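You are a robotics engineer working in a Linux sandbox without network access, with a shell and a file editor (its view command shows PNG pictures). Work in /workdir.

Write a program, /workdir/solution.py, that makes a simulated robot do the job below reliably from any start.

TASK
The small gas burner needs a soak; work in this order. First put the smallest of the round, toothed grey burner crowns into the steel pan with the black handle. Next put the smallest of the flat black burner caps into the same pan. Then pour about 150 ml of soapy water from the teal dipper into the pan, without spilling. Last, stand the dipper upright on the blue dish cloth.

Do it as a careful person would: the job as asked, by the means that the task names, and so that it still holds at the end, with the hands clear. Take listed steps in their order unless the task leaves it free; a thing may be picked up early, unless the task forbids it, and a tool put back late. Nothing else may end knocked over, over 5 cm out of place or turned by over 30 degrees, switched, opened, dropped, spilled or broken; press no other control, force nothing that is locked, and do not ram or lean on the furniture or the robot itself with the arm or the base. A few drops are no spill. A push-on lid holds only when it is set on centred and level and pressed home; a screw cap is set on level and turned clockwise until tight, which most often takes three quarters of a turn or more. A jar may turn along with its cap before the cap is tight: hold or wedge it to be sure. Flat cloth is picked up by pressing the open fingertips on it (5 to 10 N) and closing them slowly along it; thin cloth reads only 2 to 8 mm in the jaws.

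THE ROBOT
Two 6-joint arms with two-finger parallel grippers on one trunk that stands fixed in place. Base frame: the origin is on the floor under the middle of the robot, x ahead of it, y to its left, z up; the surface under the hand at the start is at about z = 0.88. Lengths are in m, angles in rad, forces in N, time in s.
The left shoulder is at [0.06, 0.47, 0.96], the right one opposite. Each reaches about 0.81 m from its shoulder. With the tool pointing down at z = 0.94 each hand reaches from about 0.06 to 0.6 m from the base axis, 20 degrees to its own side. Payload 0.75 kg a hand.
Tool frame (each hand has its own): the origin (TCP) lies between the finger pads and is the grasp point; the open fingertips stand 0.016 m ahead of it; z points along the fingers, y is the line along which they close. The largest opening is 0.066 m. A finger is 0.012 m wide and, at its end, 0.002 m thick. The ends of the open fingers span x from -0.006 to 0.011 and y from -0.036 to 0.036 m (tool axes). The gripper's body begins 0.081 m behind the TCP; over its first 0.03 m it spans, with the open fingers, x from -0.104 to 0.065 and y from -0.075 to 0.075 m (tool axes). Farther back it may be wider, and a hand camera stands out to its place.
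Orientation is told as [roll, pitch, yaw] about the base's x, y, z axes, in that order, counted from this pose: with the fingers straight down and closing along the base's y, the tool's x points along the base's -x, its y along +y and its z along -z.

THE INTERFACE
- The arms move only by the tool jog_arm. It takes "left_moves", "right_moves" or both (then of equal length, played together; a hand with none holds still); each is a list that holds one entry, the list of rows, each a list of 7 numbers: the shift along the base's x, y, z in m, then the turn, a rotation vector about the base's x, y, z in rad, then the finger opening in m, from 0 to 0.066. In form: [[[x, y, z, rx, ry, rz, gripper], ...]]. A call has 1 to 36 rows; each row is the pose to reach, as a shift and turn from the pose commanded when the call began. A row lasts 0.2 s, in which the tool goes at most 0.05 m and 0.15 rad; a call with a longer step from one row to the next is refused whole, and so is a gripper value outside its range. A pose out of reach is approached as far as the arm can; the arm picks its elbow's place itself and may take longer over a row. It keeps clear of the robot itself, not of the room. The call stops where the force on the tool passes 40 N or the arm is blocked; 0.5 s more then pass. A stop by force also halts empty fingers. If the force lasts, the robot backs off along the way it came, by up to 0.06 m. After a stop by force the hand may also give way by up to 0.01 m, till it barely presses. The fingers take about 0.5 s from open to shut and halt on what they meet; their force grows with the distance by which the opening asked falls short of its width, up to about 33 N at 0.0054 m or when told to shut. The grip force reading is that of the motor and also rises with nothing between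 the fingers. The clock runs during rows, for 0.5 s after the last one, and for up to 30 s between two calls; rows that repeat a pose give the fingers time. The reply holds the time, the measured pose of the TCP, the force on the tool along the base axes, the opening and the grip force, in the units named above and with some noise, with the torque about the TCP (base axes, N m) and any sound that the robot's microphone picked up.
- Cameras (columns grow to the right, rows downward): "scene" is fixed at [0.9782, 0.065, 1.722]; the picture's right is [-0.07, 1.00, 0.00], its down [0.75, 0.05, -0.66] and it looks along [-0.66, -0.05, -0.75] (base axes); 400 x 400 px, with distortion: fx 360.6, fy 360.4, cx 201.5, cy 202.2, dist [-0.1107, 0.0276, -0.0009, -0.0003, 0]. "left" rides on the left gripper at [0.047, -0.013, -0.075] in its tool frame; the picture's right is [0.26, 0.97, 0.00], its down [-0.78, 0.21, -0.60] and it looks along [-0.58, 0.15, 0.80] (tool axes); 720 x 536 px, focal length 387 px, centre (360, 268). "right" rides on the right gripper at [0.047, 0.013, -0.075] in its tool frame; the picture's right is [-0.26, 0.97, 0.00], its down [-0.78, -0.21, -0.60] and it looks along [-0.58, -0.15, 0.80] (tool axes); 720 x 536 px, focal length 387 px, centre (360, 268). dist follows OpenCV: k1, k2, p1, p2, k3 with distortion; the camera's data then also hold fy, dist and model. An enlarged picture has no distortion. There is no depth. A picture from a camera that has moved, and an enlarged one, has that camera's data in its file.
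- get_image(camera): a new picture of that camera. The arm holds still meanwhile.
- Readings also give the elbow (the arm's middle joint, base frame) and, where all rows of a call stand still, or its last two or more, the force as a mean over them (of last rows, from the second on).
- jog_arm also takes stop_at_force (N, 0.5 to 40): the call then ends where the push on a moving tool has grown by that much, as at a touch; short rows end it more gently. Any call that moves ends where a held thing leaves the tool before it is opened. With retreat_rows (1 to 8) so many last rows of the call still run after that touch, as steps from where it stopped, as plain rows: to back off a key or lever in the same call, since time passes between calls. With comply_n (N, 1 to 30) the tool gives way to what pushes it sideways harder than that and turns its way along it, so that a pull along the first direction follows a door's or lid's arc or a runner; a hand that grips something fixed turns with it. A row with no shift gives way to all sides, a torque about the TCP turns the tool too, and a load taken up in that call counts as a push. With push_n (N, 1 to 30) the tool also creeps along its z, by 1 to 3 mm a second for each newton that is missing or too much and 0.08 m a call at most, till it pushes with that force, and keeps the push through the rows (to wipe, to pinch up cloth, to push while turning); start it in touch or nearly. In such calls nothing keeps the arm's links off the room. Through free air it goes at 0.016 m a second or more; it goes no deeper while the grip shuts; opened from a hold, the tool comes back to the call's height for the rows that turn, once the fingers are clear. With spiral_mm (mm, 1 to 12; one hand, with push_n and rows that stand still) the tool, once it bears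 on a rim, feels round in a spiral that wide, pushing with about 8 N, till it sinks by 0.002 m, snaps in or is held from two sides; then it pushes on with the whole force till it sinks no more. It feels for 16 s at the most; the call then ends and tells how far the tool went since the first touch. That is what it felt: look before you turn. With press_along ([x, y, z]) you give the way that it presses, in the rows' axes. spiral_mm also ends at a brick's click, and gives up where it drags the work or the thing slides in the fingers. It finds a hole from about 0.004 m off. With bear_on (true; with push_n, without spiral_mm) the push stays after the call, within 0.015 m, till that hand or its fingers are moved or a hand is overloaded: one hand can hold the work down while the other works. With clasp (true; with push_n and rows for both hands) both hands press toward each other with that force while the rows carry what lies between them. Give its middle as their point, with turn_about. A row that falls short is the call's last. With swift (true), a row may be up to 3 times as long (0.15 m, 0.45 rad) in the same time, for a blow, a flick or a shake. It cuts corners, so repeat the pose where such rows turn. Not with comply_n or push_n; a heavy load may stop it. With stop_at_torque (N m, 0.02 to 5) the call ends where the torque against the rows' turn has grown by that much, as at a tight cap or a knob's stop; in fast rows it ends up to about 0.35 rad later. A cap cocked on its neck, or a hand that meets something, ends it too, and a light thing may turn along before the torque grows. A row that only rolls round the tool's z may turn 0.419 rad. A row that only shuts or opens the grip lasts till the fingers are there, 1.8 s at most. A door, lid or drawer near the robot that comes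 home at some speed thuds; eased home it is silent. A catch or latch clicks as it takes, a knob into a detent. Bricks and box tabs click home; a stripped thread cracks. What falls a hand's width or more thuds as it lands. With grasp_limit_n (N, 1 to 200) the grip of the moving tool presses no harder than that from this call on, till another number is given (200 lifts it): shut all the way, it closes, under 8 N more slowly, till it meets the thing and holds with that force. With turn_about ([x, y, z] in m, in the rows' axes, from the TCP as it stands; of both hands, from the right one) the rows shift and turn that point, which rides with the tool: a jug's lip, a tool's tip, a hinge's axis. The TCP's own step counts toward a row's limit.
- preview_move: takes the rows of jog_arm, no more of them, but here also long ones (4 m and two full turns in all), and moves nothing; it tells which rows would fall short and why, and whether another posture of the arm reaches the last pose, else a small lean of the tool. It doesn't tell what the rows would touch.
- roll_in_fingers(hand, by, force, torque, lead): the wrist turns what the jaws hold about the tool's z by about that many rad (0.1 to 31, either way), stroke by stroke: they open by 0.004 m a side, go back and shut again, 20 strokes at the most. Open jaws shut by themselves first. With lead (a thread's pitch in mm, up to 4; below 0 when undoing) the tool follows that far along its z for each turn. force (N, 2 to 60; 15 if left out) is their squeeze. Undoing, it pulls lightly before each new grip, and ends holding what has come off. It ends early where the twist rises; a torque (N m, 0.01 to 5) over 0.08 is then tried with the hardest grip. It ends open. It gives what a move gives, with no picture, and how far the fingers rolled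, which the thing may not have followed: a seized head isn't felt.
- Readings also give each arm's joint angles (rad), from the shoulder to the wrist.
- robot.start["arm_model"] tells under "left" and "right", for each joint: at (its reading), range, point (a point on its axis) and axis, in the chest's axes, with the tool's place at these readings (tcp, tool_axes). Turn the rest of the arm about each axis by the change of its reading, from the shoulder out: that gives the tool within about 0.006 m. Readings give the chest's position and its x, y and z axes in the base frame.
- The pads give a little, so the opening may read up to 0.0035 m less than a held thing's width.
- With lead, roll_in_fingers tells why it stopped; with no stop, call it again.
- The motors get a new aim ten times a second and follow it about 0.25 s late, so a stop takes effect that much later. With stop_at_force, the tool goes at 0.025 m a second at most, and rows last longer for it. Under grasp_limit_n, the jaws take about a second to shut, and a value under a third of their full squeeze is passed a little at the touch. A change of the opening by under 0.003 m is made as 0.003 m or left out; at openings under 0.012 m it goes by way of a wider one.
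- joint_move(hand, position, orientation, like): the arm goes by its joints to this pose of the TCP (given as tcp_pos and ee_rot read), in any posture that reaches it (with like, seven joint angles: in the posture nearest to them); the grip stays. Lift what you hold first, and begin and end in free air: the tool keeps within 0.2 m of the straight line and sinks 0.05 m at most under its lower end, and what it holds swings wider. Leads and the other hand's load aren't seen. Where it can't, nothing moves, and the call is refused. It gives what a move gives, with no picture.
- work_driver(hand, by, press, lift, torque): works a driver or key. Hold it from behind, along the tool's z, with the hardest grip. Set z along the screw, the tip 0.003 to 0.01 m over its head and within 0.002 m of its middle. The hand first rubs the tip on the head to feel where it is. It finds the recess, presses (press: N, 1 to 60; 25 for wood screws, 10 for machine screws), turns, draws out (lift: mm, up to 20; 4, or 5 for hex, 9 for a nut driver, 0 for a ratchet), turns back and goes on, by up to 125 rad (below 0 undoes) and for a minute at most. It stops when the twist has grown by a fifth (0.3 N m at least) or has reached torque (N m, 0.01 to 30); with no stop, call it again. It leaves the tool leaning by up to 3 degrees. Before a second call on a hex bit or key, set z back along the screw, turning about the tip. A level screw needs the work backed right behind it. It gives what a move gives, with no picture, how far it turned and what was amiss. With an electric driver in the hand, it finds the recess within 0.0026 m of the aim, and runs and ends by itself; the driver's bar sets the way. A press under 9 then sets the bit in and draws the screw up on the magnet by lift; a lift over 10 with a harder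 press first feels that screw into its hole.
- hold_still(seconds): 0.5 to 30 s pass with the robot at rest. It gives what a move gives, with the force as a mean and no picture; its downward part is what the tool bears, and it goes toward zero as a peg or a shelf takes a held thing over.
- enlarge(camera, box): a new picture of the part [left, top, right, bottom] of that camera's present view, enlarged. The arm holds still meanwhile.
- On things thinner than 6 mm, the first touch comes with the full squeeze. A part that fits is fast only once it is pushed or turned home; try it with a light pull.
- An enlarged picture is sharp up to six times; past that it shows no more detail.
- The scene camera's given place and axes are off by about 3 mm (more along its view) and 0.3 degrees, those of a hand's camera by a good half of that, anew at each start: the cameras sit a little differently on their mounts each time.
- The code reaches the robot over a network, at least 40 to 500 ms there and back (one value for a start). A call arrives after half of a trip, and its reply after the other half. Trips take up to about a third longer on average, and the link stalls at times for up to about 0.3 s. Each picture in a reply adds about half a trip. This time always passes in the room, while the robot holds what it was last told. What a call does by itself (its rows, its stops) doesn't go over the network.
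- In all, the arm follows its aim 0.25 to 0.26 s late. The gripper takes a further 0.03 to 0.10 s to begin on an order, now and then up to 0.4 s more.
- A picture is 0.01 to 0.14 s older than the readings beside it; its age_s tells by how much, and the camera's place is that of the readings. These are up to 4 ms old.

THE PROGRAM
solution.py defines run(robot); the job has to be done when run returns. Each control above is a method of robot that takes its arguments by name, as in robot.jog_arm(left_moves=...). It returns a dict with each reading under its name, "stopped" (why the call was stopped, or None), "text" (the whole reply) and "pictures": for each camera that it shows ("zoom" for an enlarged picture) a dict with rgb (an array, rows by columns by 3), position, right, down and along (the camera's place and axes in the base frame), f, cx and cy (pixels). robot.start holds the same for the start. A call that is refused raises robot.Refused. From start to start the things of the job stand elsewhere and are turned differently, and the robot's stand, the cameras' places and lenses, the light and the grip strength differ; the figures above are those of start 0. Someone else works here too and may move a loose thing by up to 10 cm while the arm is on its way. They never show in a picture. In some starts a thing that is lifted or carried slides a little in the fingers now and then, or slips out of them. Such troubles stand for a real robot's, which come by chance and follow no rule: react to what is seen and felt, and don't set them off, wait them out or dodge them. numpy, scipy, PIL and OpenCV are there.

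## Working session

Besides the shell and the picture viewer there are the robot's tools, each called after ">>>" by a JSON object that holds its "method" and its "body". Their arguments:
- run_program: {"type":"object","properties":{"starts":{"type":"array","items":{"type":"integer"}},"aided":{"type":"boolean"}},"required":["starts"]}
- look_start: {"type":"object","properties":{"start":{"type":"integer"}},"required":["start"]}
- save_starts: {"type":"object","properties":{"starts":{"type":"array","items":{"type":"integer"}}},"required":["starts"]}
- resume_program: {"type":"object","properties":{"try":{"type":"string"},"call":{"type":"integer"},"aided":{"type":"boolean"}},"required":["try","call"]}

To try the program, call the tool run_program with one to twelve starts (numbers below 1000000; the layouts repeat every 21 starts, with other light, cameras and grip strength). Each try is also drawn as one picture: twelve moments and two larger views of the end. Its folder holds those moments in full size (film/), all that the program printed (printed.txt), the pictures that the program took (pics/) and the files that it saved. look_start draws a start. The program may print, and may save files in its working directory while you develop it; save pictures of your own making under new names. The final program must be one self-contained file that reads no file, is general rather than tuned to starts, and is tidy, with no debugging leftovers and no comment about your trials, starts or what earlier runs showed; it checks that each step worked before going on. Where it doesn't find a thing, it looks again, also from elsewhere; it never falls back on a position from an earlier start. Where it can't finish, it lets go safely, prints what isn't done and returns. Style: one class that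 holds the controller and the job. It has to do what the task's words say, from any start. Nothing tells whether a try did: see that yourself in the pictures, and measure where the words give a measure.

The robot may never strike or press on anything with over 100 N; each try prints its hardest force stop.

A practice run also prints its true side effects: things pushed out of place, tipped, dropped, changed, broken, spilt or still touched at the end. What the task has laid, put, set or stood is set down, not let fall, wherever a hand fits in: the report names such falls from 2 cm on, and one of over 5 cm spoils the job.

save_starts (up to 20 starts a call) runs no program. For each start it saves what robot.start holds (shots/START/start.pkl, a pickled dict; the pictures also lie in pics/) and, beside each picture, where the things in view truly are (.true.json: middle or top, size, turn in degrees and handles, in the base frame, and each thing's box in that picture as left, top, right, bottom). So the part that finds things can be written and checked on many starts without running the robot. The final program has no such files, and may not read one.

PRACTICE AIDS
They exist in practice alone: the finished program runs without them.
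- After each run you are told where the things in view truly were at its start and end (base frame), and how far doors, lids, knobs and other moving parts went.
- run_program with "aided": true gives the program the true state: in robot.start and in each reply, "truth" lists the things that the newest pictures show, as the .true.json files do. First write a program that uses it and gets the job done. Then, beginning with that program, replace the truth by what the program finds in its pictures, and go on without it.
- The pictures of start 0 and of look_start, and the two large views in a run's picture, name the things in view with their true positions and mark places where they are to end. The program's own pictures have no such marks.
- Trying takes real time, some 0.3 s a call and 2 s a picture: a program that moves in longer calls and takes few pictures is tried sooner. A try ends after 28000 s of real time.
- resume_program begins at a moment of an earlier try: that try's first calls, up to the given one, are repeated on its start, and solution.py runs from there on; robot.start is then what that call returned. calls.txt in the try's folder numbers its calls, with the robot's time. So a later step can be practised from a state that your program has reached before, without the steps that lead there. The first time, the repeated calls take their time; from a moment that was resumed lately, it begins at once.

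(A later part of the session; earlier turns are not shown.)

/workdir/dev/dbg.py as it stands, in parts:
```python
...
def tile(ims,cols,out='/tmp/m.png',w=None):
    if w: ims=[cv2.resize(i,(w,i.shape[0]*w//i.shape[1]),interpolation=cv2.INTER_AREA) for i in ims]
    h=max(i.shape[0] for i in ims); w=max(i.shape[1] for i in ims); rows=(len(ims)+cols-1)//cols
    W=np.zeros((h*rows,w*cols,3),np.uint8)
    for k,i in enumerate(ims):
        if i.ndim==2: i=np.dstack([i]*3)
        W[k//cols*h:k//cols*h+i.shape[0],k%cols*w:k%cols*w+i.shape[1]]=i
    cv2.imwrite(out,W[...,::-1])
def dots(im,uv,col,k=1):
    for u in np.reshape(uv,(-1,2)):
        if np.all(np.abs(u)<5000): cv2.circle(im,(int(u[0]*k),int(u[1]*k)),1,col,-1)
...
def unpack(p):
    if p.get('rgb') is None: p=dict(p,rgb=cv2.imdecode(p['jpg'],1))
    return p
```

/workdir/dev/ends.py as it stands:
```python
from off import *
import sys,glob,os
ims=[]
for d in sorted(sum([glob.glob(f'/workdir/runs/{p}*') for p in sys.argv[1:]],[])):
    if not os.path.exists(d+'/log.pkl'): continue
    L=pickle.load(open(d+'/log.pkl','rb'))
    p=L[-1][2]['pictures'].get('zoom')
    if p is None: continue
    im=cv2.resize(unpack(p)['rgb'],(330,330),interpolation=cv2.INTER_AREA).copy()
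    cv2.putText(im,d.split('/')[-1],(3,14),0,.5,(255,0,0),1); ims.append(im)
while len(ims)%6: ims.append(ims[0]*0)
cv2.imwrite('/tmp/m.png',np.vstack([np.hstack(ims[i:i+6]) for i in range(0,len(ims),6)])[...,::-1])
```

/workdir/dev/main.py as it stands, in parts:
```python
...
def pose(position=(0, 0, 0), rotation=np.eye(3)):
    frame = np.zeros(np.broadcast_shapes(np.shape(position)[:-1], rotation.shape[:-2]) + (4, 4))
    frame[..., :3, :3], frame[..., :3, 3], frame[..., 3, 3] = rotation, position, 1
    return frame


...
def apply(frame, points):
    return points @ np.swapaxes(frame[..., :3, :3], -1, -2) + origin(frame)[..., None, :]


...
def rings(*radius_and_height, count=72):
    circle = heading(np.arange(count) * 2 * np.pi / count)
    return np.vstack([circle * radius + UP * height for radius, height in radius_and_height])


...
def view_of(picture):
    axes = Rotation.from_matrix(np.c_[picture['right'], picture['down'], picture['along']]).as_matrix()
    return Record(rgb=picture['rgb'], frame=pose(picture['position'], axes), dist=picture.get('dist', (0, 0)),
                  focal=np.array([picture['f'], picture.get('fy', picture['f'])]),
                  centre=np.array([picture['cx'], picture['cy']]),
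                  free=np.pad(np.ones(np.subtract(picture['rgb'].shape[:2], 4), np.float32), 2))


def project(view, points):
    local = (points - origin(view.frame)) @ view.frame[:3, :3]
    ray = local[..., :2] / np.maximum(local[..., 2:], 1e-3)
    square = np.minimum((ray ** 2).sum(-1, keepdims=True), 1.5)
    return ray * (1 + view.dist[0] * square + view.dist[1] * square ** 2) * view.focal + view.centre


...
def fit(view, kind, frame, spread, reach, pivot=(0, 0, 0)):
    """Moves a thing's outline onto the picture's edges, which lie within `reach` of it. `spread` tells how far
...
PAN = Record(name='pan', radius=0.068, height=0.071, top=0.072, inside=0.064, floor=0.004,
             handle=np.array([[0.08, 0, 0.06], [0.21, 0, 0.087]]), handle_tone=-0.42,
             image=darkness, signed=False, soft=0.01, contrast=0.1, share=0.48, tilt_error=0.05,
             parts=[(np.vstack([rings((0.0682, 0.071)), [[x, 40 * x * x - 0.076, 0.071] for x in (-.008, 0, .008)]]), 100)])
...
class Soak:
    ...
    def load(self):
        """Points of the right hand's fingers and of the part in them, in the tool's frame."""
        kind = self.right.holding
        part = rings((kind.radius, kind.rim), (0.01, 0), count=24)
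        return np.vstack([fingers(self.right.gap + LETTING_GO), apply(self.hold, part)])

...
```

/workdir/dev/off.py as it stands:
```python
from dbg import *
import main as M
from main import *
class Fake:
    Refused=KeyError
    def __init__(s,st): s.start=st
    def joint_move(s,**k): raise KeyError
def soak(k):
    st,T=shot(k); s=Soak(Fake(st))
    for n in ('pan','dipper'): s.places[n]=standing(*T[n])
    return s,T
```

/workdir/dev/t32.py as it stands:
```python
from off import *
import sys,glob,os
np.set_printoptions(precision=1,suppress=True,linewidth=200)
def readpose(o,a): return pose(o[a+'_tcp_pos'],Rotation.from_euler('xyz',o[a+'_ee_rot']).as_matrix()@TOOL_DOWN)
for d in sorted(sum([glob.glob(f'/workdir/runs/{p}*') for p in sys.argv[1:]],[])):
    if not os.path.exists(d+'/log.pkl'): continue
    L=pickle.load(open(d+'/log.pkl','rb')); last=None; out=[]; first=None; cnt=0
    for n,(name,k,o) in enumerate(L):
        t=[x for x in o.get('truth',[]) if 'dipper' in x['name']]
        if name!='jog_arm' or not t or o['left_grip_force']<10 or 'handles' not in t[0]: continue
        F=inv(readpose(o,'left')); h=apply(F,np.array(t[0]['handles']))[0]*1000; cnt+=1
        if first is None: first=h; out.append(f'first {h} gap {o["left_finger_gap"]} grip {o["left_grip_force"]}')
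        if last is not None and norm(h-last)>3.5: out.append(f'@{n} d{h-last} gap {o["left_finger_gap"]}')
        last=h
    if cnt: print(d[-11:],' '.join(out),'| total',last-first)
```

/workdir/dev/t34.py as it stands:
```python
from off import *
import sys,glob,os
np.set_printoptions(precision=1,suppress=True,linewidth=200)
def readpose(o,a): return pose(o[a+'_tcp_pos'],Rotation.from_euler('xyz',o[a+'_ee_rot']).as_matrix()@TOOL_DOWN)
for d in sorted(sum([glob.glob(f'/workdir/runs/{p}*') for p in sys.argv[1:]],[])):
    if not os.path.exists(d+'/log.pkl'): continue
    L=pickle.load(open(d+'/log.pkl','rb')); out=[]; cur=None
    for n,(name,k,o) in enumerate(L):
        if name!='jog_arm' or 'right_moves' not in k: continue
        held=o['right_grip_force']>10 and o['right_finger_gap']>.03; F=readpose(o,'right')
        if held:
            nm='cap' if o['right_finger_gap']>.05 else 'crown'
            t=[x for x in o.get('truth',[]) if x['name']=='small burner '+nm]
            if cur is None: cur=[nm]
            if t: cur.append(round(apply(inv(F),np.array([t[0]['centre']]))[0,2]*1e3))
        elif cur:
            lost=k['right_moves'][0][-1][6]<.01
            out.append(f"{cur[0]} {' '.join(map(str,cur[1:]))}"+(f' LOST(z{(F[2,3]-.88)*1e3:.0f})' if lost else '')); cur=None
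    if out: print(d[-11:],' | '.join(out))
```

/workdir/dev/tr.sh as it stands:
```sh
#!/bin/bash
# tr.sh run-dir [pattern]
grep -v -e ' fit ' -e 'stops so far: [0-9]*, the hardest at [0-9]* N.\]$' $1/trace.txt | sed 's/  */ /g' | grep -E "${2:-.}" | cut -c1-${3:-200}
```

>>> {"method": "run_program", "body": {"starts": [55,58,59,60,61,62,63,64,65,66,67,68], "aided": true}}

```text
start 55: the program ran to its end; ended at 552 s after 240 calls; force stops 0; side effects: none; picture: runs/026_start55/film.png
truly, at the start (base frame, m): small burner crown middle [0.356, -0.269, 0.89], turned -80.0 degrees; milk pan middle [0.515, -0.063, 0.929], turned 0.0 degrees; small burner cap middle [0.464, -0.287, 0.882], turned -53.0 degrees; water dipper middle [0.351, 0.2, 0.925], turned 22.0 degrees; dish cloth middle [0.628, 0.113, 0.881], its own corners [[0.521, 0.21, 0.881], [0.529, 0.013, 0.881], [0.728, 0.02, 0.881], [0.72, 0.217, 0.881]], 100% lying open; washing up bowl middle [0.685, 0.505, 0.955], turned 0.0 degrees
truly, at the end (base frame, m): small burner crown middle [0.446, -0.06, 0.897], turned 119.0 degrees; milk pan middle [0.515, -0.063, 0.929], turned 0.0 degrees; small burner cap middle [0.469, -0.041, 0.897], turned -30.0 degrees; water dipper middle [0.576, 0.152, 0.926], turned 151.0 degrees; dish cloth middle [0.628, 0.113, 0.881], its own corners [[0.521, 0.21, 0.881], [0.529, 0.013, 0.881], [0.728, 0.02, 0.881], [0.72, 0.217, 0.881]], 100% lying open; wok burner ring middle [0.615, -0.528, 0.883], turned -90.0 degrees
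truly, parts that move: top drawer slides from 0 (shut) to 475 (open) mm: 0 at the start, 0 to 0 on the way, 0 at the end
Trying again: the cap slipped out of the hand.
Trying again: the cap slipped out of the hand.
Done; about 160 ml were poured.

start 58: the program ran to its end; ended at 374 s after 152 calls; force stops 0; side effects: none; picture: runs/026_start58/film.png
truly, at the start (base frame, m): small burner crown middle [0.453, -0.209, 0.89], turned -130.0 degrees; milk pan middle [0.362, 0.016, 0.929], turned 170.0 degrees; small burner cap middle [0.369, -0.238, 0.882], turned -103.0 degrees; water dipper middle [0.352, 0.355, 0.925], turned 74.0 degrees; dish cloth middle [0.628, 0.163, 0.881], its own corners [[0.521, 0.259, 0.881], [0.529, 0.063, 0.881], [0.728, 0.07, 0.881], [0.72, 0.267, 0.881]], 100% lying open
truly, at the end (base frame, m): small burner crown middle [0.434, -0.004, 0.897], turned 87.0 degrees; milk pan middle [0.36, 0.012, 0.929], turned 170.0 degrees; small burner cap middle [0.464, 0.008, 0.897], turned 68.0 degrees; water dipper middle [0.577, 0.203, 0.926], turned 150.0 degrees; dish cloth middle [0.628, 0.163, 0.881], its own corners [[0.521, 0.259, 0.881], [0.529, 0.063, 0.881], [0.728, 0.07, 0.881], [0.72, 0.267, 0.881]], 100% lying open; wok burner ring middle [0.615, -0.478, 0.883], turned -90.0 degrees
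truly, parts that move: top drawer slides from 0 (shut) to 475 (open) mm: 0 at the start, 0 to 0 on the way, 0 at the end
Done; about 145 ml were poured.

start 59: the program ran to its end; ended at 513 s after 198 calls; force stops 0; side effects: none; picture: runs/026_start59/film.png
truly, at the start (base frame, m): small burner crown middle [0.388, -0.215, 0.89], turned -24.0 degrees; milk pan middle [0.515, -0.064, 0.929], turned 0.0 degrees; small burner cap middle [0.373, -0.299, 0.882], turned -135.0 degrees; water dipper middle [0.365, 0.203, 0.925], turned -68.0 degrees; dish cloth middle [0.628, 0.113, 0.881], its own corners [[0.521, 0.209, 0.881], [0.529, 0.013, 0.881], [0.728, 0.02, 0.881], [0.72, 0.217, 0.881]], 100% lying open; washing up bowl middle [0.685, 0.505, 0.955], turned 0.0 degrees
truly, at the end (base frame, m): small burner crown middle [0.439, -0.066, 0.897], turned -67.0 degrees; milk pan middle [0.515, -0.064, 0.929], turned 0.0 degrees; water dipper middle [0.575, 0.149, 0.926], turned 151.0 degrees; dish cloth middle [0.628, 0.113, 0.881], its own corners [[0.521, 0.209, 0.881], [0.529, 0.013, 0.881], [0.728, 0.02, 0.881], [0.72, 0.217, 0.881]], 100% lying open; wok burner ring middle [0.615, -0.528, 0.883], turned -90.0 degrees
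truly, parts that move: top drawer slides from 0 (shut) to 475 (open) mm: 0 at the start, 0 to 0 on the way, 0 at the end
Trying again: the crown is not where it was.
Done; about 147 ml were poured.

start 60: the program ran to its end; ended at 391 s after 164 calls; force stops 0; side effects: none; picture: runs/026_start60/film.png
truly, at the start (base frame, m): small burner crown middle [0.363, -0.237, 0.89], turned 178.0 degrees; milk pan middle [0.515, -0.013, 0.929], turned 0.0 degrees; small burner cap middle [0.439, -0.207, 0.882], turned 169.0 degrees; water dipper middle [0.335, 0.309, 0.925], turned 54.0 degrees; dish cloth middle [0.628, 0.163, 0.881], its own corners [[0.521, 0.26, 0.881], [0.529, 0.063, 0.881], [0.728, 0.07, 0.881], [0.72, 0.267, 0.881]], 100% lying open
truly, at the end (base frame, m): small burner crown middle [0.444, -0.02, 0.897], turned 40.0 degrees; milk pan middle [0.517, -0.013, 0.929], turned 6.0 degrees; small burner cap middle [0.472, 0.001, 0.896], turned 20.0 degrees; water dipper middle [0.576, 0.2, 0.926], turned 149.0 degrees; dish cloth middle [0.628, 0.163, 0.881], its own corners [[0.521, 0.259, 0.881], [0.529, 0.063, 0.881], [0.728, 0.07, 0.881], [0.72, 0.267, 0.881]], 100% lying open; wok burner ring middle [0.615, -0.478, 0.883], turned -90.0 degrees
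truly, parts that move: top drawer slides from 0 (shut) to 475 (open) mm: 0 at the start, 0 to 0 on the way, 0 at the end
Done; about 148 ml were poured.

start 61: the program ran to its end; ended at 380 s after 177 calls; force stops 0; side effects: none; picture: runs/026_start61/film.png
truly, at the start (base frame, m): small burner crown middle [0.375, -0.166, 0.89], turned -5.0 degrees; milk pan middle [0.515, -0.014, 0.929], turned 0.0 degrees; small burner cap middle [0.491, -0.159, 0.882], turned 55.0 degrees; water dipper middle [0.341, 0.243, 0.925], turned -105.0 degrees; dish cloth middle [0.628, 0.163, 0.881], its own corners [[0.521, 0.259, 0.881], [0.529, 0.063, 0.881], [0.728, 0.07, 0.881], [0.72, 0.267, 0.881]], 100% lying open
truly, at the end (base frame, m): small burner crown middle [0.44, -0.004, 0.897], turned -84.0 degrees; milk pan middle [0.513, -0.014, 0.929], turned 0.0 degrees; small burner cap middle [0.466, 0.012, 0.897], turned -31.0 degrees; water dipper middle [0.575, 0.2, 0.926], turned 150.0 degrees; dish cloth middle [0.628, 0.163, 0.881], its own corners [[0.521, 0.259, 0.881], [0.529, 0.063, 0.881], [0.728, 0.07, 0.881], [0.72, 0.267, 0.881]], 100% lying open; wok burner ring middle [0.615, -0.478, 0.883], turned -90.0 degrees
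truly, parts that move: top drawer slides from 0 (shut) to 475 (open) mm: 0 at the start, 0 to 0 on the way, 0 at the end
Trying again: the cap is not where it was.
Done; about 158 ml were poured.

start 62: the program ran to its end; ended at 416 s after 161 calls; force stops 0; side effects: none; picture: runs/026_start62/film.png
truly, at the start (base frame, m): small burner crown middle [0.426, -0.32, 0.89], turned 123.0 degrees; milk pan middle [0.482, -0.081, 0.929], turned 3.0 degrees; small burner cap middle [0.403, -0.22, 0.882], turned -134.0 degrees; water dipper middle [0.427, 0.167, 0.925], turned -93.0 degrees; dish cloth middle [0.628, 0.113, 0.881], its own corners [[0.521, 0.21, 0.881], [0.529, 0.013, 0.881], [0.728, 0.02, 0.881], [0.72, 0.217, 0.881]], 100% lying open; washing up bowl middle [0.685, 0.505, 0.955], turned 0.0 degrees
truly, at the end (base frame, m): small burner crown middle [0.4, -0.082, 0.897], turned -14.0 degrees; milk pan middle [0.478, -0.082, 0.929], turned 3.0 degrees; small burner cap middle [0.43, -0.061, 0.895], turned 139.0 degrees; water dipper middle [0.574, 0.146, 0.926], turned 154.0 degrees; dish cloth middle [0.628, 0.113, 0.881], its own corners [[0.522, 0.209, 0.881], [0.529, 0.013, 0.881], [0.728, 0.02, 0.881], [0.72, 0.217, 0.881]], 100% lying open; wok burner ring middle [0.615, -0.528, 0.883], turned -90.0 degrees
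Done; about 144 ml were poured.

start 63: the program ran to its end; ended at 324 s after 149 calls; force stops 0; side effects: cap small was dropped, not set down; small burner cap was let fall 7 cm into its place; picture: runs/026_start63/film.png
truly, at the start (base frame, m): small burner crown middle [0.314, -0.317, 0.89], turned 63.0 degrees; milk pan middle [0.342, -0.009, 0.929], turned -171.0 degrees; small burner cap middle [0.344, -0.175, 0.882], turned -70.0 degrees; water dipper middle [0.38, 0.265, 0.925], turned 96.0 degrees; dish cloth middle [0.628, 0.113, 0.881], its own corners [[0.521, 0.209, 0.881], [0.529, 0.013, 0.881], [0.728, 0.02, 0.881], [0.72, 0.217, 0.881]], 100% lying open
truly, at the end (base frame, m): small burner crown middle [0.42, 0.009, 0.897], turned -80.0 degrees; milk pan middle [0.343, -0.009, 0.929], turned -171.0 degrees; small burner cap middle [0.408, 0.033, 0.898], turned 139.0 degrees; water dipper middle [0.576, 0.151, 0.926], turned 152.0 degrees; dish cloth middle [0.628, 0.112, 0.881], its own corners [[0.523, 0.208, 0.881], [0.529, 0.013, 0.881], [0.728, 0.019, 0.881], [0.719, 0.216, 0.881]], 100% lying open; wok burner ring middle [0.615, -0.528, 0.883], turned -90.0 degrees
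truly, parts that move: top drawer slides from 0 (shut) to 475 (open) mm: 0 at the start, 0 to 0 on the way, 0 at the end
Trying again: the cap slipped out of the hand.
Done; about 140 ml were poured.

start 64: the program ran to its end; ended at 370 s after 173 calls; force stops 0; side effects: none; picture: runs/026_start64/film.png
truly, at the start (base frame, m): small burner crown middle [0.343, -0.26, 0.89], turned -119.0 degrees; milk pan middle [0.515, -0.064, 0.929], turned 0.0 degrees; small burner cap middle [0.465, -0.196, 0.882], turned 151.0 degrees; water dipper middle [0.33, 0.219, 0.925], turned -104.0 degrees; dish cloth middle [0.628, 0.113, 0.881], its own corners [[0.521, 0.209, 0.881], [0.529, 0.013, 0.881], [0.728, 0.02, 0.881], [0.72, 0.217, 0.881]], 100% lying open
truly, at the end (base frame, m): small burner crown middle [0.442, -0.068, 0.897], turned 124.0 degrees; milk pan middle [0.517, -0.065, 0.929], turned 2.0 degrees; water dipper middle [0.575, 0.151, 0.926], turned 151.0 degrees; dish cloth middle [0.628, 0.113, 0.881], its own corners [[0.521, 0.209, 0.881], [0.529, 0.013, 0.881], [0.728, 0.02, 0.881], [0.72, 0.217, 0.881]], 100% lying open; wok burner ring middle [0.615, -0.528, 0.883], turned -90.0 degrees
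truly, parts that move: top drawer slides from 0 (shut) to 475 (open) mm: 0 at the start, 0 to 0 on the way, 0 at the end
Done; about 160 ml were poured.

start 65: the program ran to its end; ended at 490 s after 263 calls; force stops 0; side effects: none; picture: runs/026_start65/film.png
truly, at the start (base frame, m): small burner crown middle [0.28, -0.223, 0.89], turned -93.0 degrees; milk pan middle [0.515, -0.064, 0.929], turned 0.0 degrees; small burner cap middle [0.443, -0.236, 0.882], turned 179.0 degrees; water dipper middle [0.322, 0.261, 0.925], turned 97.0 degrees; dish cloth middle [0.628, 0.113, 0.881], its own corners [[0.521, 0.209, 0.881], [0.529, 0.013, 0.881], [0.728, 0.02, 0.881], [0.72, 0.217, 0.881]], 100% lying open
truly, at the end (base frame, m): small burner crown middle [0.44, -0.053, 0.897], turned 65.0 degrees; milk pan middle [0.511, -0.065, 0.929], turned -6.0 degrees; small burner cap middle [0.434, -0.022, 0.897], turned 21.0 degrees; water dipper middle [0.576, 0.152, 0.926], turned 151.0 degrees; dish cloth middle [0.628, 0.113, 0.881], its own corners [[0.521, 0.209, 0.881], [0.529, 0.013, 0.881], [0.728, 0.02, 0.881], [0.72, 0.217, 0.881]], 100% lying open; wok burner ring middle [0.615, -0.528, 0.883], turned -90.0 degrees
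truly, parts that move: top drawer slides from 0 (shut) to 475 (open) mm: 0 at the start, 0 to 0 on the way, 0 at the end
Trying again: the cap slipped out of the hand.
Trying again: the pan is not where it was.
Done; about 160 ml were poured.

start 66: the program ran to its end; ended at 416 s after 192 calls; force stops 0; side effects: none; picture: runs/026_start66/film.png
truly, at the start (base frame, m): small burner crown middle [0.26, -0.129, 0.89], turned -133.0 degrees; milk pan middle [0.515, -0.064, 0.929], turned 0.0 degrees; small burner cap middle [0.392, -0.267, 0.882], turned -164.0 degrees; water dipper middle [0.322, 0.182, 0.925], turned -99.0 degrees; dish cloth middle [0.628, 0.113, 0.881], its own corners [[0.521, 0.209, 0.881], [0.529, 0.013, 0.881], [0.728, 0.02, 0.881], [0.72, 0.217, 0.881]], 100% lying open; washing up bowl middle [0.685, 0.505, 0.955], turned 0.0 degrees
truly, at the end (base frame, m): small burner crown middle [0.44, -0.065, 0.897], turned -32.0 degrees; milk pan middle [0.515, -0.064, 0.929], turned 0.0 degrees; water dipper middle [0.575, 0.15, 0.926], turned 150.0 degrees; dish cloth middle [0.628, 0.112, 0.881], its own corners [[0.523, 0.209, 0.881], [0.53, 0.012, 0.881], [0.728, 0.019, 0.881], [0.72, 0.216, 0.881]], 100% lying open; wok burner ring middle [0.615, -0.528, 0.883], turned -90.0 degrees
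truly, parts that move: top drawer slides from 0 (shut) to 475 (open) mm: 0 at the start, 0 to 0 on the way, 0 at the end
Trying again: the crown is not where it was.
Done; about 150 ml were poured.

start 67: the program ran to its end; ended at 687 s after 276 calls; force stops 0; side effects: none; picture: runs/026_start67/film.png
truly, at the start (base frame, m): small burner crown middle [0.473, -0.207, 0.89], turned -62.0 degrees; milk pan middle [0.353, -0.044, 0.929], turned -170.0 degrees; small burner cap middle [0.4, -0.295, 0.882], turned 19.0 degrees; water dipper middle [0.362, 0.16, 0.925], turned -177.0 degrees; dish cloth middle [0.628, 0.113, 0.881], its own corners [[0.521, 0.209, 0.881], [0.529, 0.013, 0.881], [0.728, 0.02, 0.881], [0.72, 0.217, 0.881]], 100% lying open
truly, at the end (base frame, m): small burner crown middle [0.433, -0.034, 0.897], turned 168.0 degrees; milk pan middle [0.353, -0.044, 0.929], turned -170.0 degrees; small burner cap middle [0.437, 0.0, 0.896], turned -118.0 degrees; water dipper middle [0.575, 0.15, 0.926], turned 150.0 degrees; dish cloth middle [0.628, 0.113, 0.881], its own corners [[0.522, 0.209, 0.881], [0.529, 0.012, 0.881], [0.728, 0.019, 0.881], [0.72, 0.216, 0.881]], 100% lying open; wok burner ring middle [0.615, -0.528, 0.883], turned -90.0 degrees
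truly, parts that move: top drawer slides from 0 (shut) to 475 (open) mm: 0 at the start, 0 to 0 on the way, 0 at the end
Trying again: the cap slipped out of the hand.
Trying again: the cap slipped out of the hand.
Trying again: the cap slipped out of the hand.
Trying again: the cap slipped out of the hand.
Done; about 139 ml were poured.

start 68: the program ran to its end; ended at 492 s after 198 calls; force stops 0; side effects: none; picture: runs/026_start68/film.png
truly, at the start (base frame, m): small burner crown middle [0.282, -0.1, 0.89], turned 178.0 degrees; milk pan middle [0.515, -0.063, 0.929], turned 0.0 degrees; small burner cap middle [0.402, -0.304, 0.882], turned -47.0 degrees; water dipper middle [0.316, 0.274, 0.925], turned 77.0 degrees; dish cloth middle [0.628, 0.113, 0.881], its own corners [[0.521, 0.21, 0.881], [0.529, 0.013, 0.881], [0.728, 0.02, 0.881], [0.72, 0.217, 0.881]], 100% lying open; washing up bowl middle [0.685, 0.505, 0.955], turned 0.0 degrees
truly, at the end (base frame, m): small burner crown middle [0.44, -0.058, 0.897], turned -48.0 degrees; milk pan middle [0.515, -0.063, 0.929], turned 1.0 degrees; small burner cap middle [0.419, -0.033, 0.896], turned -31.0 degrees; water dipper middle [0.574, 0.149, 0.926], turned 151.0 degrees; dish cloth middle [0.628, 0.11, 0.881], its own corners [[0.522, 0.207, 0.881], [0.529, 0.009, 0.881], [0.728, 0.017, 0.881], [0.719, 0.214, 0.881]], 100% lying open; wok burner ring middle [0.615, -0.528, 0.883], turned -90.0 degrees
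truly, parts that move: top drawer slides from 0 (shut) to 475 (open) mm: 0 at the start, 0 to 0 on the way, 0 at the end
Trying again: the crown is not where it was.
Trying again: the cap slipped out of the hand.
Done; about 140 ml were poured.
```

```bash
cd /workdir/dev; python t34.py 026 | cut -c1-400; ./tr.sh ../runs/026_start67 'follow|grip\(right, 0\)|slipped|plan_pinch' 170 | head -50
```

```text
026_start55 crown 10 10 10 10 10 10 9 | cap 15 16 15 LOST(z54) | cap 15 15 18 18 LOST(z113) | cap 13 12 12 15 17 16 16 16
026_start58 crown 10 10 10 9 9 9 9 9 9 | cap 16 16 17 16 15 15 15 16
026_start59 crown 8 8 8 8 8 8 10 10 10 | cap 15 15 15 14 11 11 12 12 11 12
026_start60 crown 8 7 6 5 2 3 2 | cap 14 13 13 13 13 12 13
026_start61 crown 14 14 14 12 11 12 | cap 19 19 20 19 13 14 14
026_start62 crown 10 10 10 11 15 15 15 | cap 23 22 23 22 19 19 19
026_start63 crown 13 12 12 12 12 12 12 12 12 | cap 18 18 18 17 LOST(z90)
026_start64 crown 6 6 5 4 4 5 4 5 4 | cap 10 9 10 10 12 12 12 12
026_start65 crown 7 7 6 5 5 4 5 | cap 14 13 14 13 LOST(z117) | cap 11 11 11 11 11 | cap 12 11 11 11 11 11 10 11
026_start66 crown 8 9 8 8 8 7 | cap 14 15 15 14 14 13 13 13
026_start67 crown 12 11 12 13 12 17 17 17 17 | cap 13 13 15 LOST(z49) | cap 15 LOST(z40) | cap 14 14 16 17 LOST(z117) | cap 15 15 LOST(z106) | cap 15 15 14 14 14 14
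026_start68 crown 3 3 1 1 3 3 3 3 | cap 14 14 LOST(z52) | cap 14 14 15 15 15 15 15 16 16
 [28-27 t53 c0.1] plan_pinch(crown) -> <[ 0.002 -0.0005 0.017 ] y165 l14.3> 
 [38-38 t77 c0.0] grip(right, 0) -> None gap 0.0464 F [-6.4, -2.6, 2.5] z 0.8976
 [39-39 t79] follow at [ 0.475 -0.2112 0.9216] miss [ 0.3 -0.3 -1. ] q3 1.05 gap 0.0464
 [40-41 t92] follow at [ 0.4709 -0.1776 0.9254] miss [-0.4 -1. -0.8] q3 1.01 gap 0.0464
 [43-43 t97] follow at [ 0.4288 -0.0371 0.9355] miss [ 0.3 0.6 -0.4] q3 0.88 gap 0.0464
 [44-44 t99] follow at [ 0.4274 -0.037 0.9274] miss [-1.1 0.8 1.6] q3 0.90 gap 0.0464
 [45-45 t100] follow at [ 0.4285 -0.0388 0.9214] miss [ 0. -1.1 -4.5] q3 0.92 gap 0.0464
 [46-46 t102] follow at [ 0.4304 -0.0378 0.9298] miss [ 1.9 -0.1 3.9] q3 0.89 gap 0.0464
 [47-47 t105] follow at [ 0.4302 -0.0381 0.9079] miss [ 1.7 -0.4 2. ] q3 0.96 gap 0.0464
 [58-57 t130 c0.0] plan_pinch(cap) -> <[0.0017 0.001 0.013 ] y-150 l14.3> 
 [67-67 t151 c0.0] grip(right, 0) -> None gap 0.0525 F [5.3, 0.7, 10.2] z 0.8932
 [68-68 t153] follow at [ 0.4018 -0.2978 0.9148] miss [-2.5 2.4 -3.4] q3 1.62 gap 0.0525
 [69-70 t162] set_in_pan(cap) !! the cap slipped out of the hand
[55-70 t162] put_in_pan(cap) !! the cap slipped out of the hand
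 [89-88 t214 c0.0] plan_pinch(cap) -> <[0.0017 0.001 0.013 ] y-150 l14.3> 
 [100-100 t238 c0.0] grip(right, 0) -> None gap 0.0525 F [1.4, 1.0, 6.8] z 0.8941
 [101-101 t240] move(right, <[ 0.4047 -0.2978 0.9191] y-150 l14.1>, 0.6) !! the cap slipped out of the hand
 [84-101 t240] pick(cap) !! the cap slipped out of the hand
[73-101 t240] put_in_pan(cap) !! the cap slipped out of the hand
 [120-119 t289 c0.0] plan_pinch(cap) -> <[0.0017 0.001 0.013 ] y-150 l14.3> 
 [129-129 t310 c0.0] grip(right, 0) -> None gap 0.0525 F [4.6, 1.8, 11.8] z 0.8945
 [130-130 t312] follow at [ 0.4039 -0.2969 0.9159] miss [-0.4 0.4 -3.6] q3 1.61 gap 0.0525
 [131-132 t324] follow at [ 0.4341 -0.2022 0.9225] miss [ 0.6 0.1 -3.6] q3 1.38 gap 0.052
 [131-134 t328] set_in_pan(cap) !! the cap slipped out of the hand
[104-134 t328] put_in_pan(cap) !! the cap slipped out of the hand
 [153-152 t379 c0.1] plan_pinch(cap) -> <[ 0.0005 -0.002 0.013 ] y105 l14.3> 
 [163-163 t404 c0.0] grip(right, 0) -> None gap 0.0526 F [-7.6, -5.1, 2.5] z 0.8941
 [164-164 t406] follow at [ 0.4627 -0.1462 0.9177] miss [ 1.3 0.8 -1.5] q3 1.25 gap 0.0526
 [165-165 t409] set_in_pan(cap) !! the cap slipped out of the hand
[137-165 t409] put_in_pan(cap) !! the cap slipped out of the hand
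 [183-182 t456 c0.1] plan_pinch(cap) -> <[ 0.0005 -0.002 0.013 ] y105 l14.3> 
 [192-192 t480 c0.0] grip(right, 0) -> None gap 0.0526 F [2.3, 0.5, 6.9] z 0.8935
 [193-193 t482] follow at [ 0.4575 -0.1471 0.9168] miss [ 0.5 0.2 -1.7] q3 1.28 gap 0.0526
 [194-194 t485] follow at [ 0.4582 -0.1459 0.9821] miss [0.7 1.1 0.3] q3 1.11 gap 0.0526
 [196-196 t492] follow at [ 0.4292 -0.0335 0.9504] miss [-1.2 -0.4 -1.3] q3 1.17 gap 0.0526
 [197-197 t494] follow at [ 0.4395 -0.0157 0.9427] miss [ 0.7 -0.4 1. ] q3 1.06 gap 0.0526
 [198-198 t496] follow at [ 0.437 -0.014 0.9233] miss [-1.8 1.3 1.6] q3 1.10 gap 0.0526
```

```bash
cd /workdir/dev; python ends.py 026; python t32.py 026 | cut -c1-200
```

```text
026_start55 first [ 19.9  -0.7 -42.2] gap 0.0185 grip 33.0 @181 d[ 0.5  0.1 -4.2] gap 0.0185 @182 d[ 3.6 -0.1  1.4] gap 0.019 @200 d[3.2 0.5 1.6] gap 0.0187 @206 d[-2.4 -0.4 -2.6] gap 0.019 @215 d[4. 
026_start58 first [ 21.9   2.9 -46.2] gap 0.0181 grip 22.0 @112 d[2.9 3.2 0.6] gap 0.0181 @118 d[-2.6 -1.2 -3.2] gap 0.0181 @128 d[2.8 1.9 2.1] gap 0.0181 | total [2.1 2.8 2.9]
026_start59 first [ 18.5  -4.1 -41.2] gap 0.0186 grip 21.1 @124 d[-2.7  1.2  2.2] gap 0.0186 @125 d[-1.6  4.2  1.2] gap 0.0186 @126 d[ 2.2  5.9 -0. ] gap 0.0186 @127 d[11.  -0.2 -2.8] gap 0.0186 @151 
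026_start60 first [ 27.4  -1.4 -37.7] gap 0.0186 grip 32.9 @107 d[-4.8 -3.1 -1.4] gap 0.0188 @116 d[6.  3.6 5.7] gap 0.02 @124 d[-2.3 -2.3 -2.2] gap 0.0197 @126 d[-5.  -3.5 -3.4] gap 0.0197 @132 d[6.6
026_start61 first [ 19.8   0.5 -38.1] gap 0.0187 grip 21.6 @117 d[13.9  0.  14.6] gap 0.0234 @119 d[-6.1 -0.4 -7.4] gap 0.0234 @122 d[ 3.2 -1.1 -2.9] gap 0.0234 @129 d[-3.2 -0.4 -1.7] gap 0.0234 @145 
026_start62 first [ 28.   5. -42.] gap 0.0186 grip 30.0 @105 d[ 2.  -5.1 -3.2] gap 0.0186 @106 d[-3.  -9.1 -2.1] gap 0.0186 @107 d[-7.6 -0.2  4.4] gap 0.019 @129 d[1.8 2.6 2.9] gap 0.019 @138 d[-1.9 -
026_start63 first [ 23.3  -0.3 -44.6] gap 0.0182 grip 32.8 @109 d[2.1 2.5 1.9] gap 0.0182 @115 d[-3.1  0.5 -3.2] gap 0.0182 @123 d[2.2 0.5 3.4] gap 0.018 @125 d[ 3.6 -0.3  3.5] gap 0.018 | total [0.3 
026_start64 first [ 23.    1.1 -42.3] gap 0.0187 grip 20.7 | total [-1.  -0.9 -1.9]
026_start65 first [ 22.2  -0.2 -42.8] gap 0.0189 grip 32.6 | total [2.6 0.7 3. ]
026_start66 first [ 16.5  -2.7 -36.8] gap 0.0189 grip 29.3 @129 d[0.6 3.6 1.2] gap 0.0189 @130 d[ 2.6  3.  -0.3] gap 0.0189 @131 d[ 5.4 -1.8 -3.8] gap 0.0189 @138 d[-1.9 -0.5 -3.1] gap 0.0189 @150 d[2
026_start67 first [ 19.4   5.6 -39. ] gap 0.0184 grip 26.8 | total [ 0.9 -1.6 -0.5]
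026_start68 first [ 24.3  -5.3 -40.9] gap 0.018 grip 32.5 @158 d[-5.  -2.8 -0. ] gap 0.018 @159 d[-0.6 -7.3 -1.9] gap 0.018 @165 d[4.7 4.5 5.6] gap 0.018 @173 d[-1.6 -3.6 -3.2] gap 0.018 @175 d[-4.9 -
```

View /tmp/m.png

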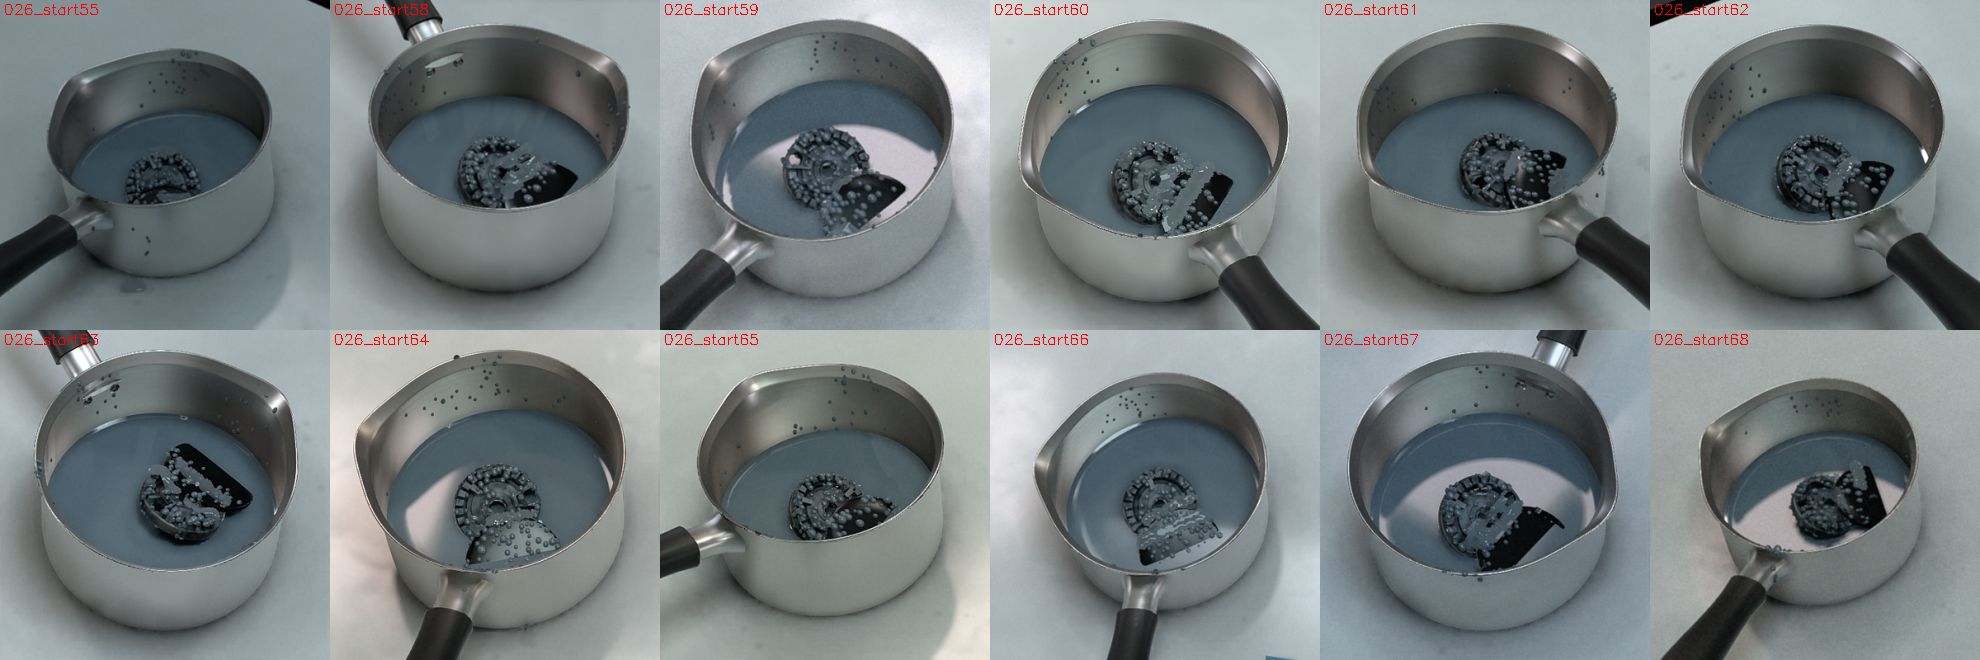

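```bash
cd /workdir/dev; cat ends.py; cat > t44.py <<'E'
from off import *
ims=[]
for r in ('026_start62','026_start68','026_start58'):
    L=pickle.load(open(f'/workdir/runs/{r}/log.pkl','rb')); F=pickle.load(open(f'/workdir/runs/{r}/fits.pkl','rb'))
    n,_,sh,pl=F[-1]; p=unpack(L[n][2]['pictures']['zoom']); v=view_of(p); v.frame=pose(sh)@v.frame
    fr,s=fit(v,PAN,pl['pan'],(0.01,0.01,1e-6,1e-6,1e-6,.05),.005); im=p['rgb'].copy()
    for (rr,z),c in zip(((.0682,.071),(.065,.045),(.065,.01),(.06,0)),((255,0,0),(0,255,0),(255,255,0),(255,0,255))): dots(im,project(v,apply(fr,rings((rr,z)))),c)
    ims.append(im)
tile(ims,3,w=660)
E
python t44.py
```

```text
from off import *
import sys,glob,os
ims=[]
for d in sorted(sum([glob.glob(f'/workdir/runs/{p}*') for p in sys.argv[1:]],[])):
    if not os.path.exists(d+'/log.pkl'): continue
    L=pickle.load(open(d+'/log.pkl','rb'))
    p=L[-1][2]['pictures'].get('zoom')
    if p is None: continue
    im=cv2.resize(unpack(p)['rgb'],(330,330),interpolation=cv2.INTER_AREA).copy()
    cv2.putText(im,d.split('/')[-1],(3,14),0,.5,(255,0,0),1); ims.append(im)
while len(ims)%6: ims.append(ims[0]*0)
cv2.imwrite('/tmp/m.png',np.vstack([np.hstack(ims[i:i+6]) for i in range(0,len(ims),6)])[...,::-1])
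```

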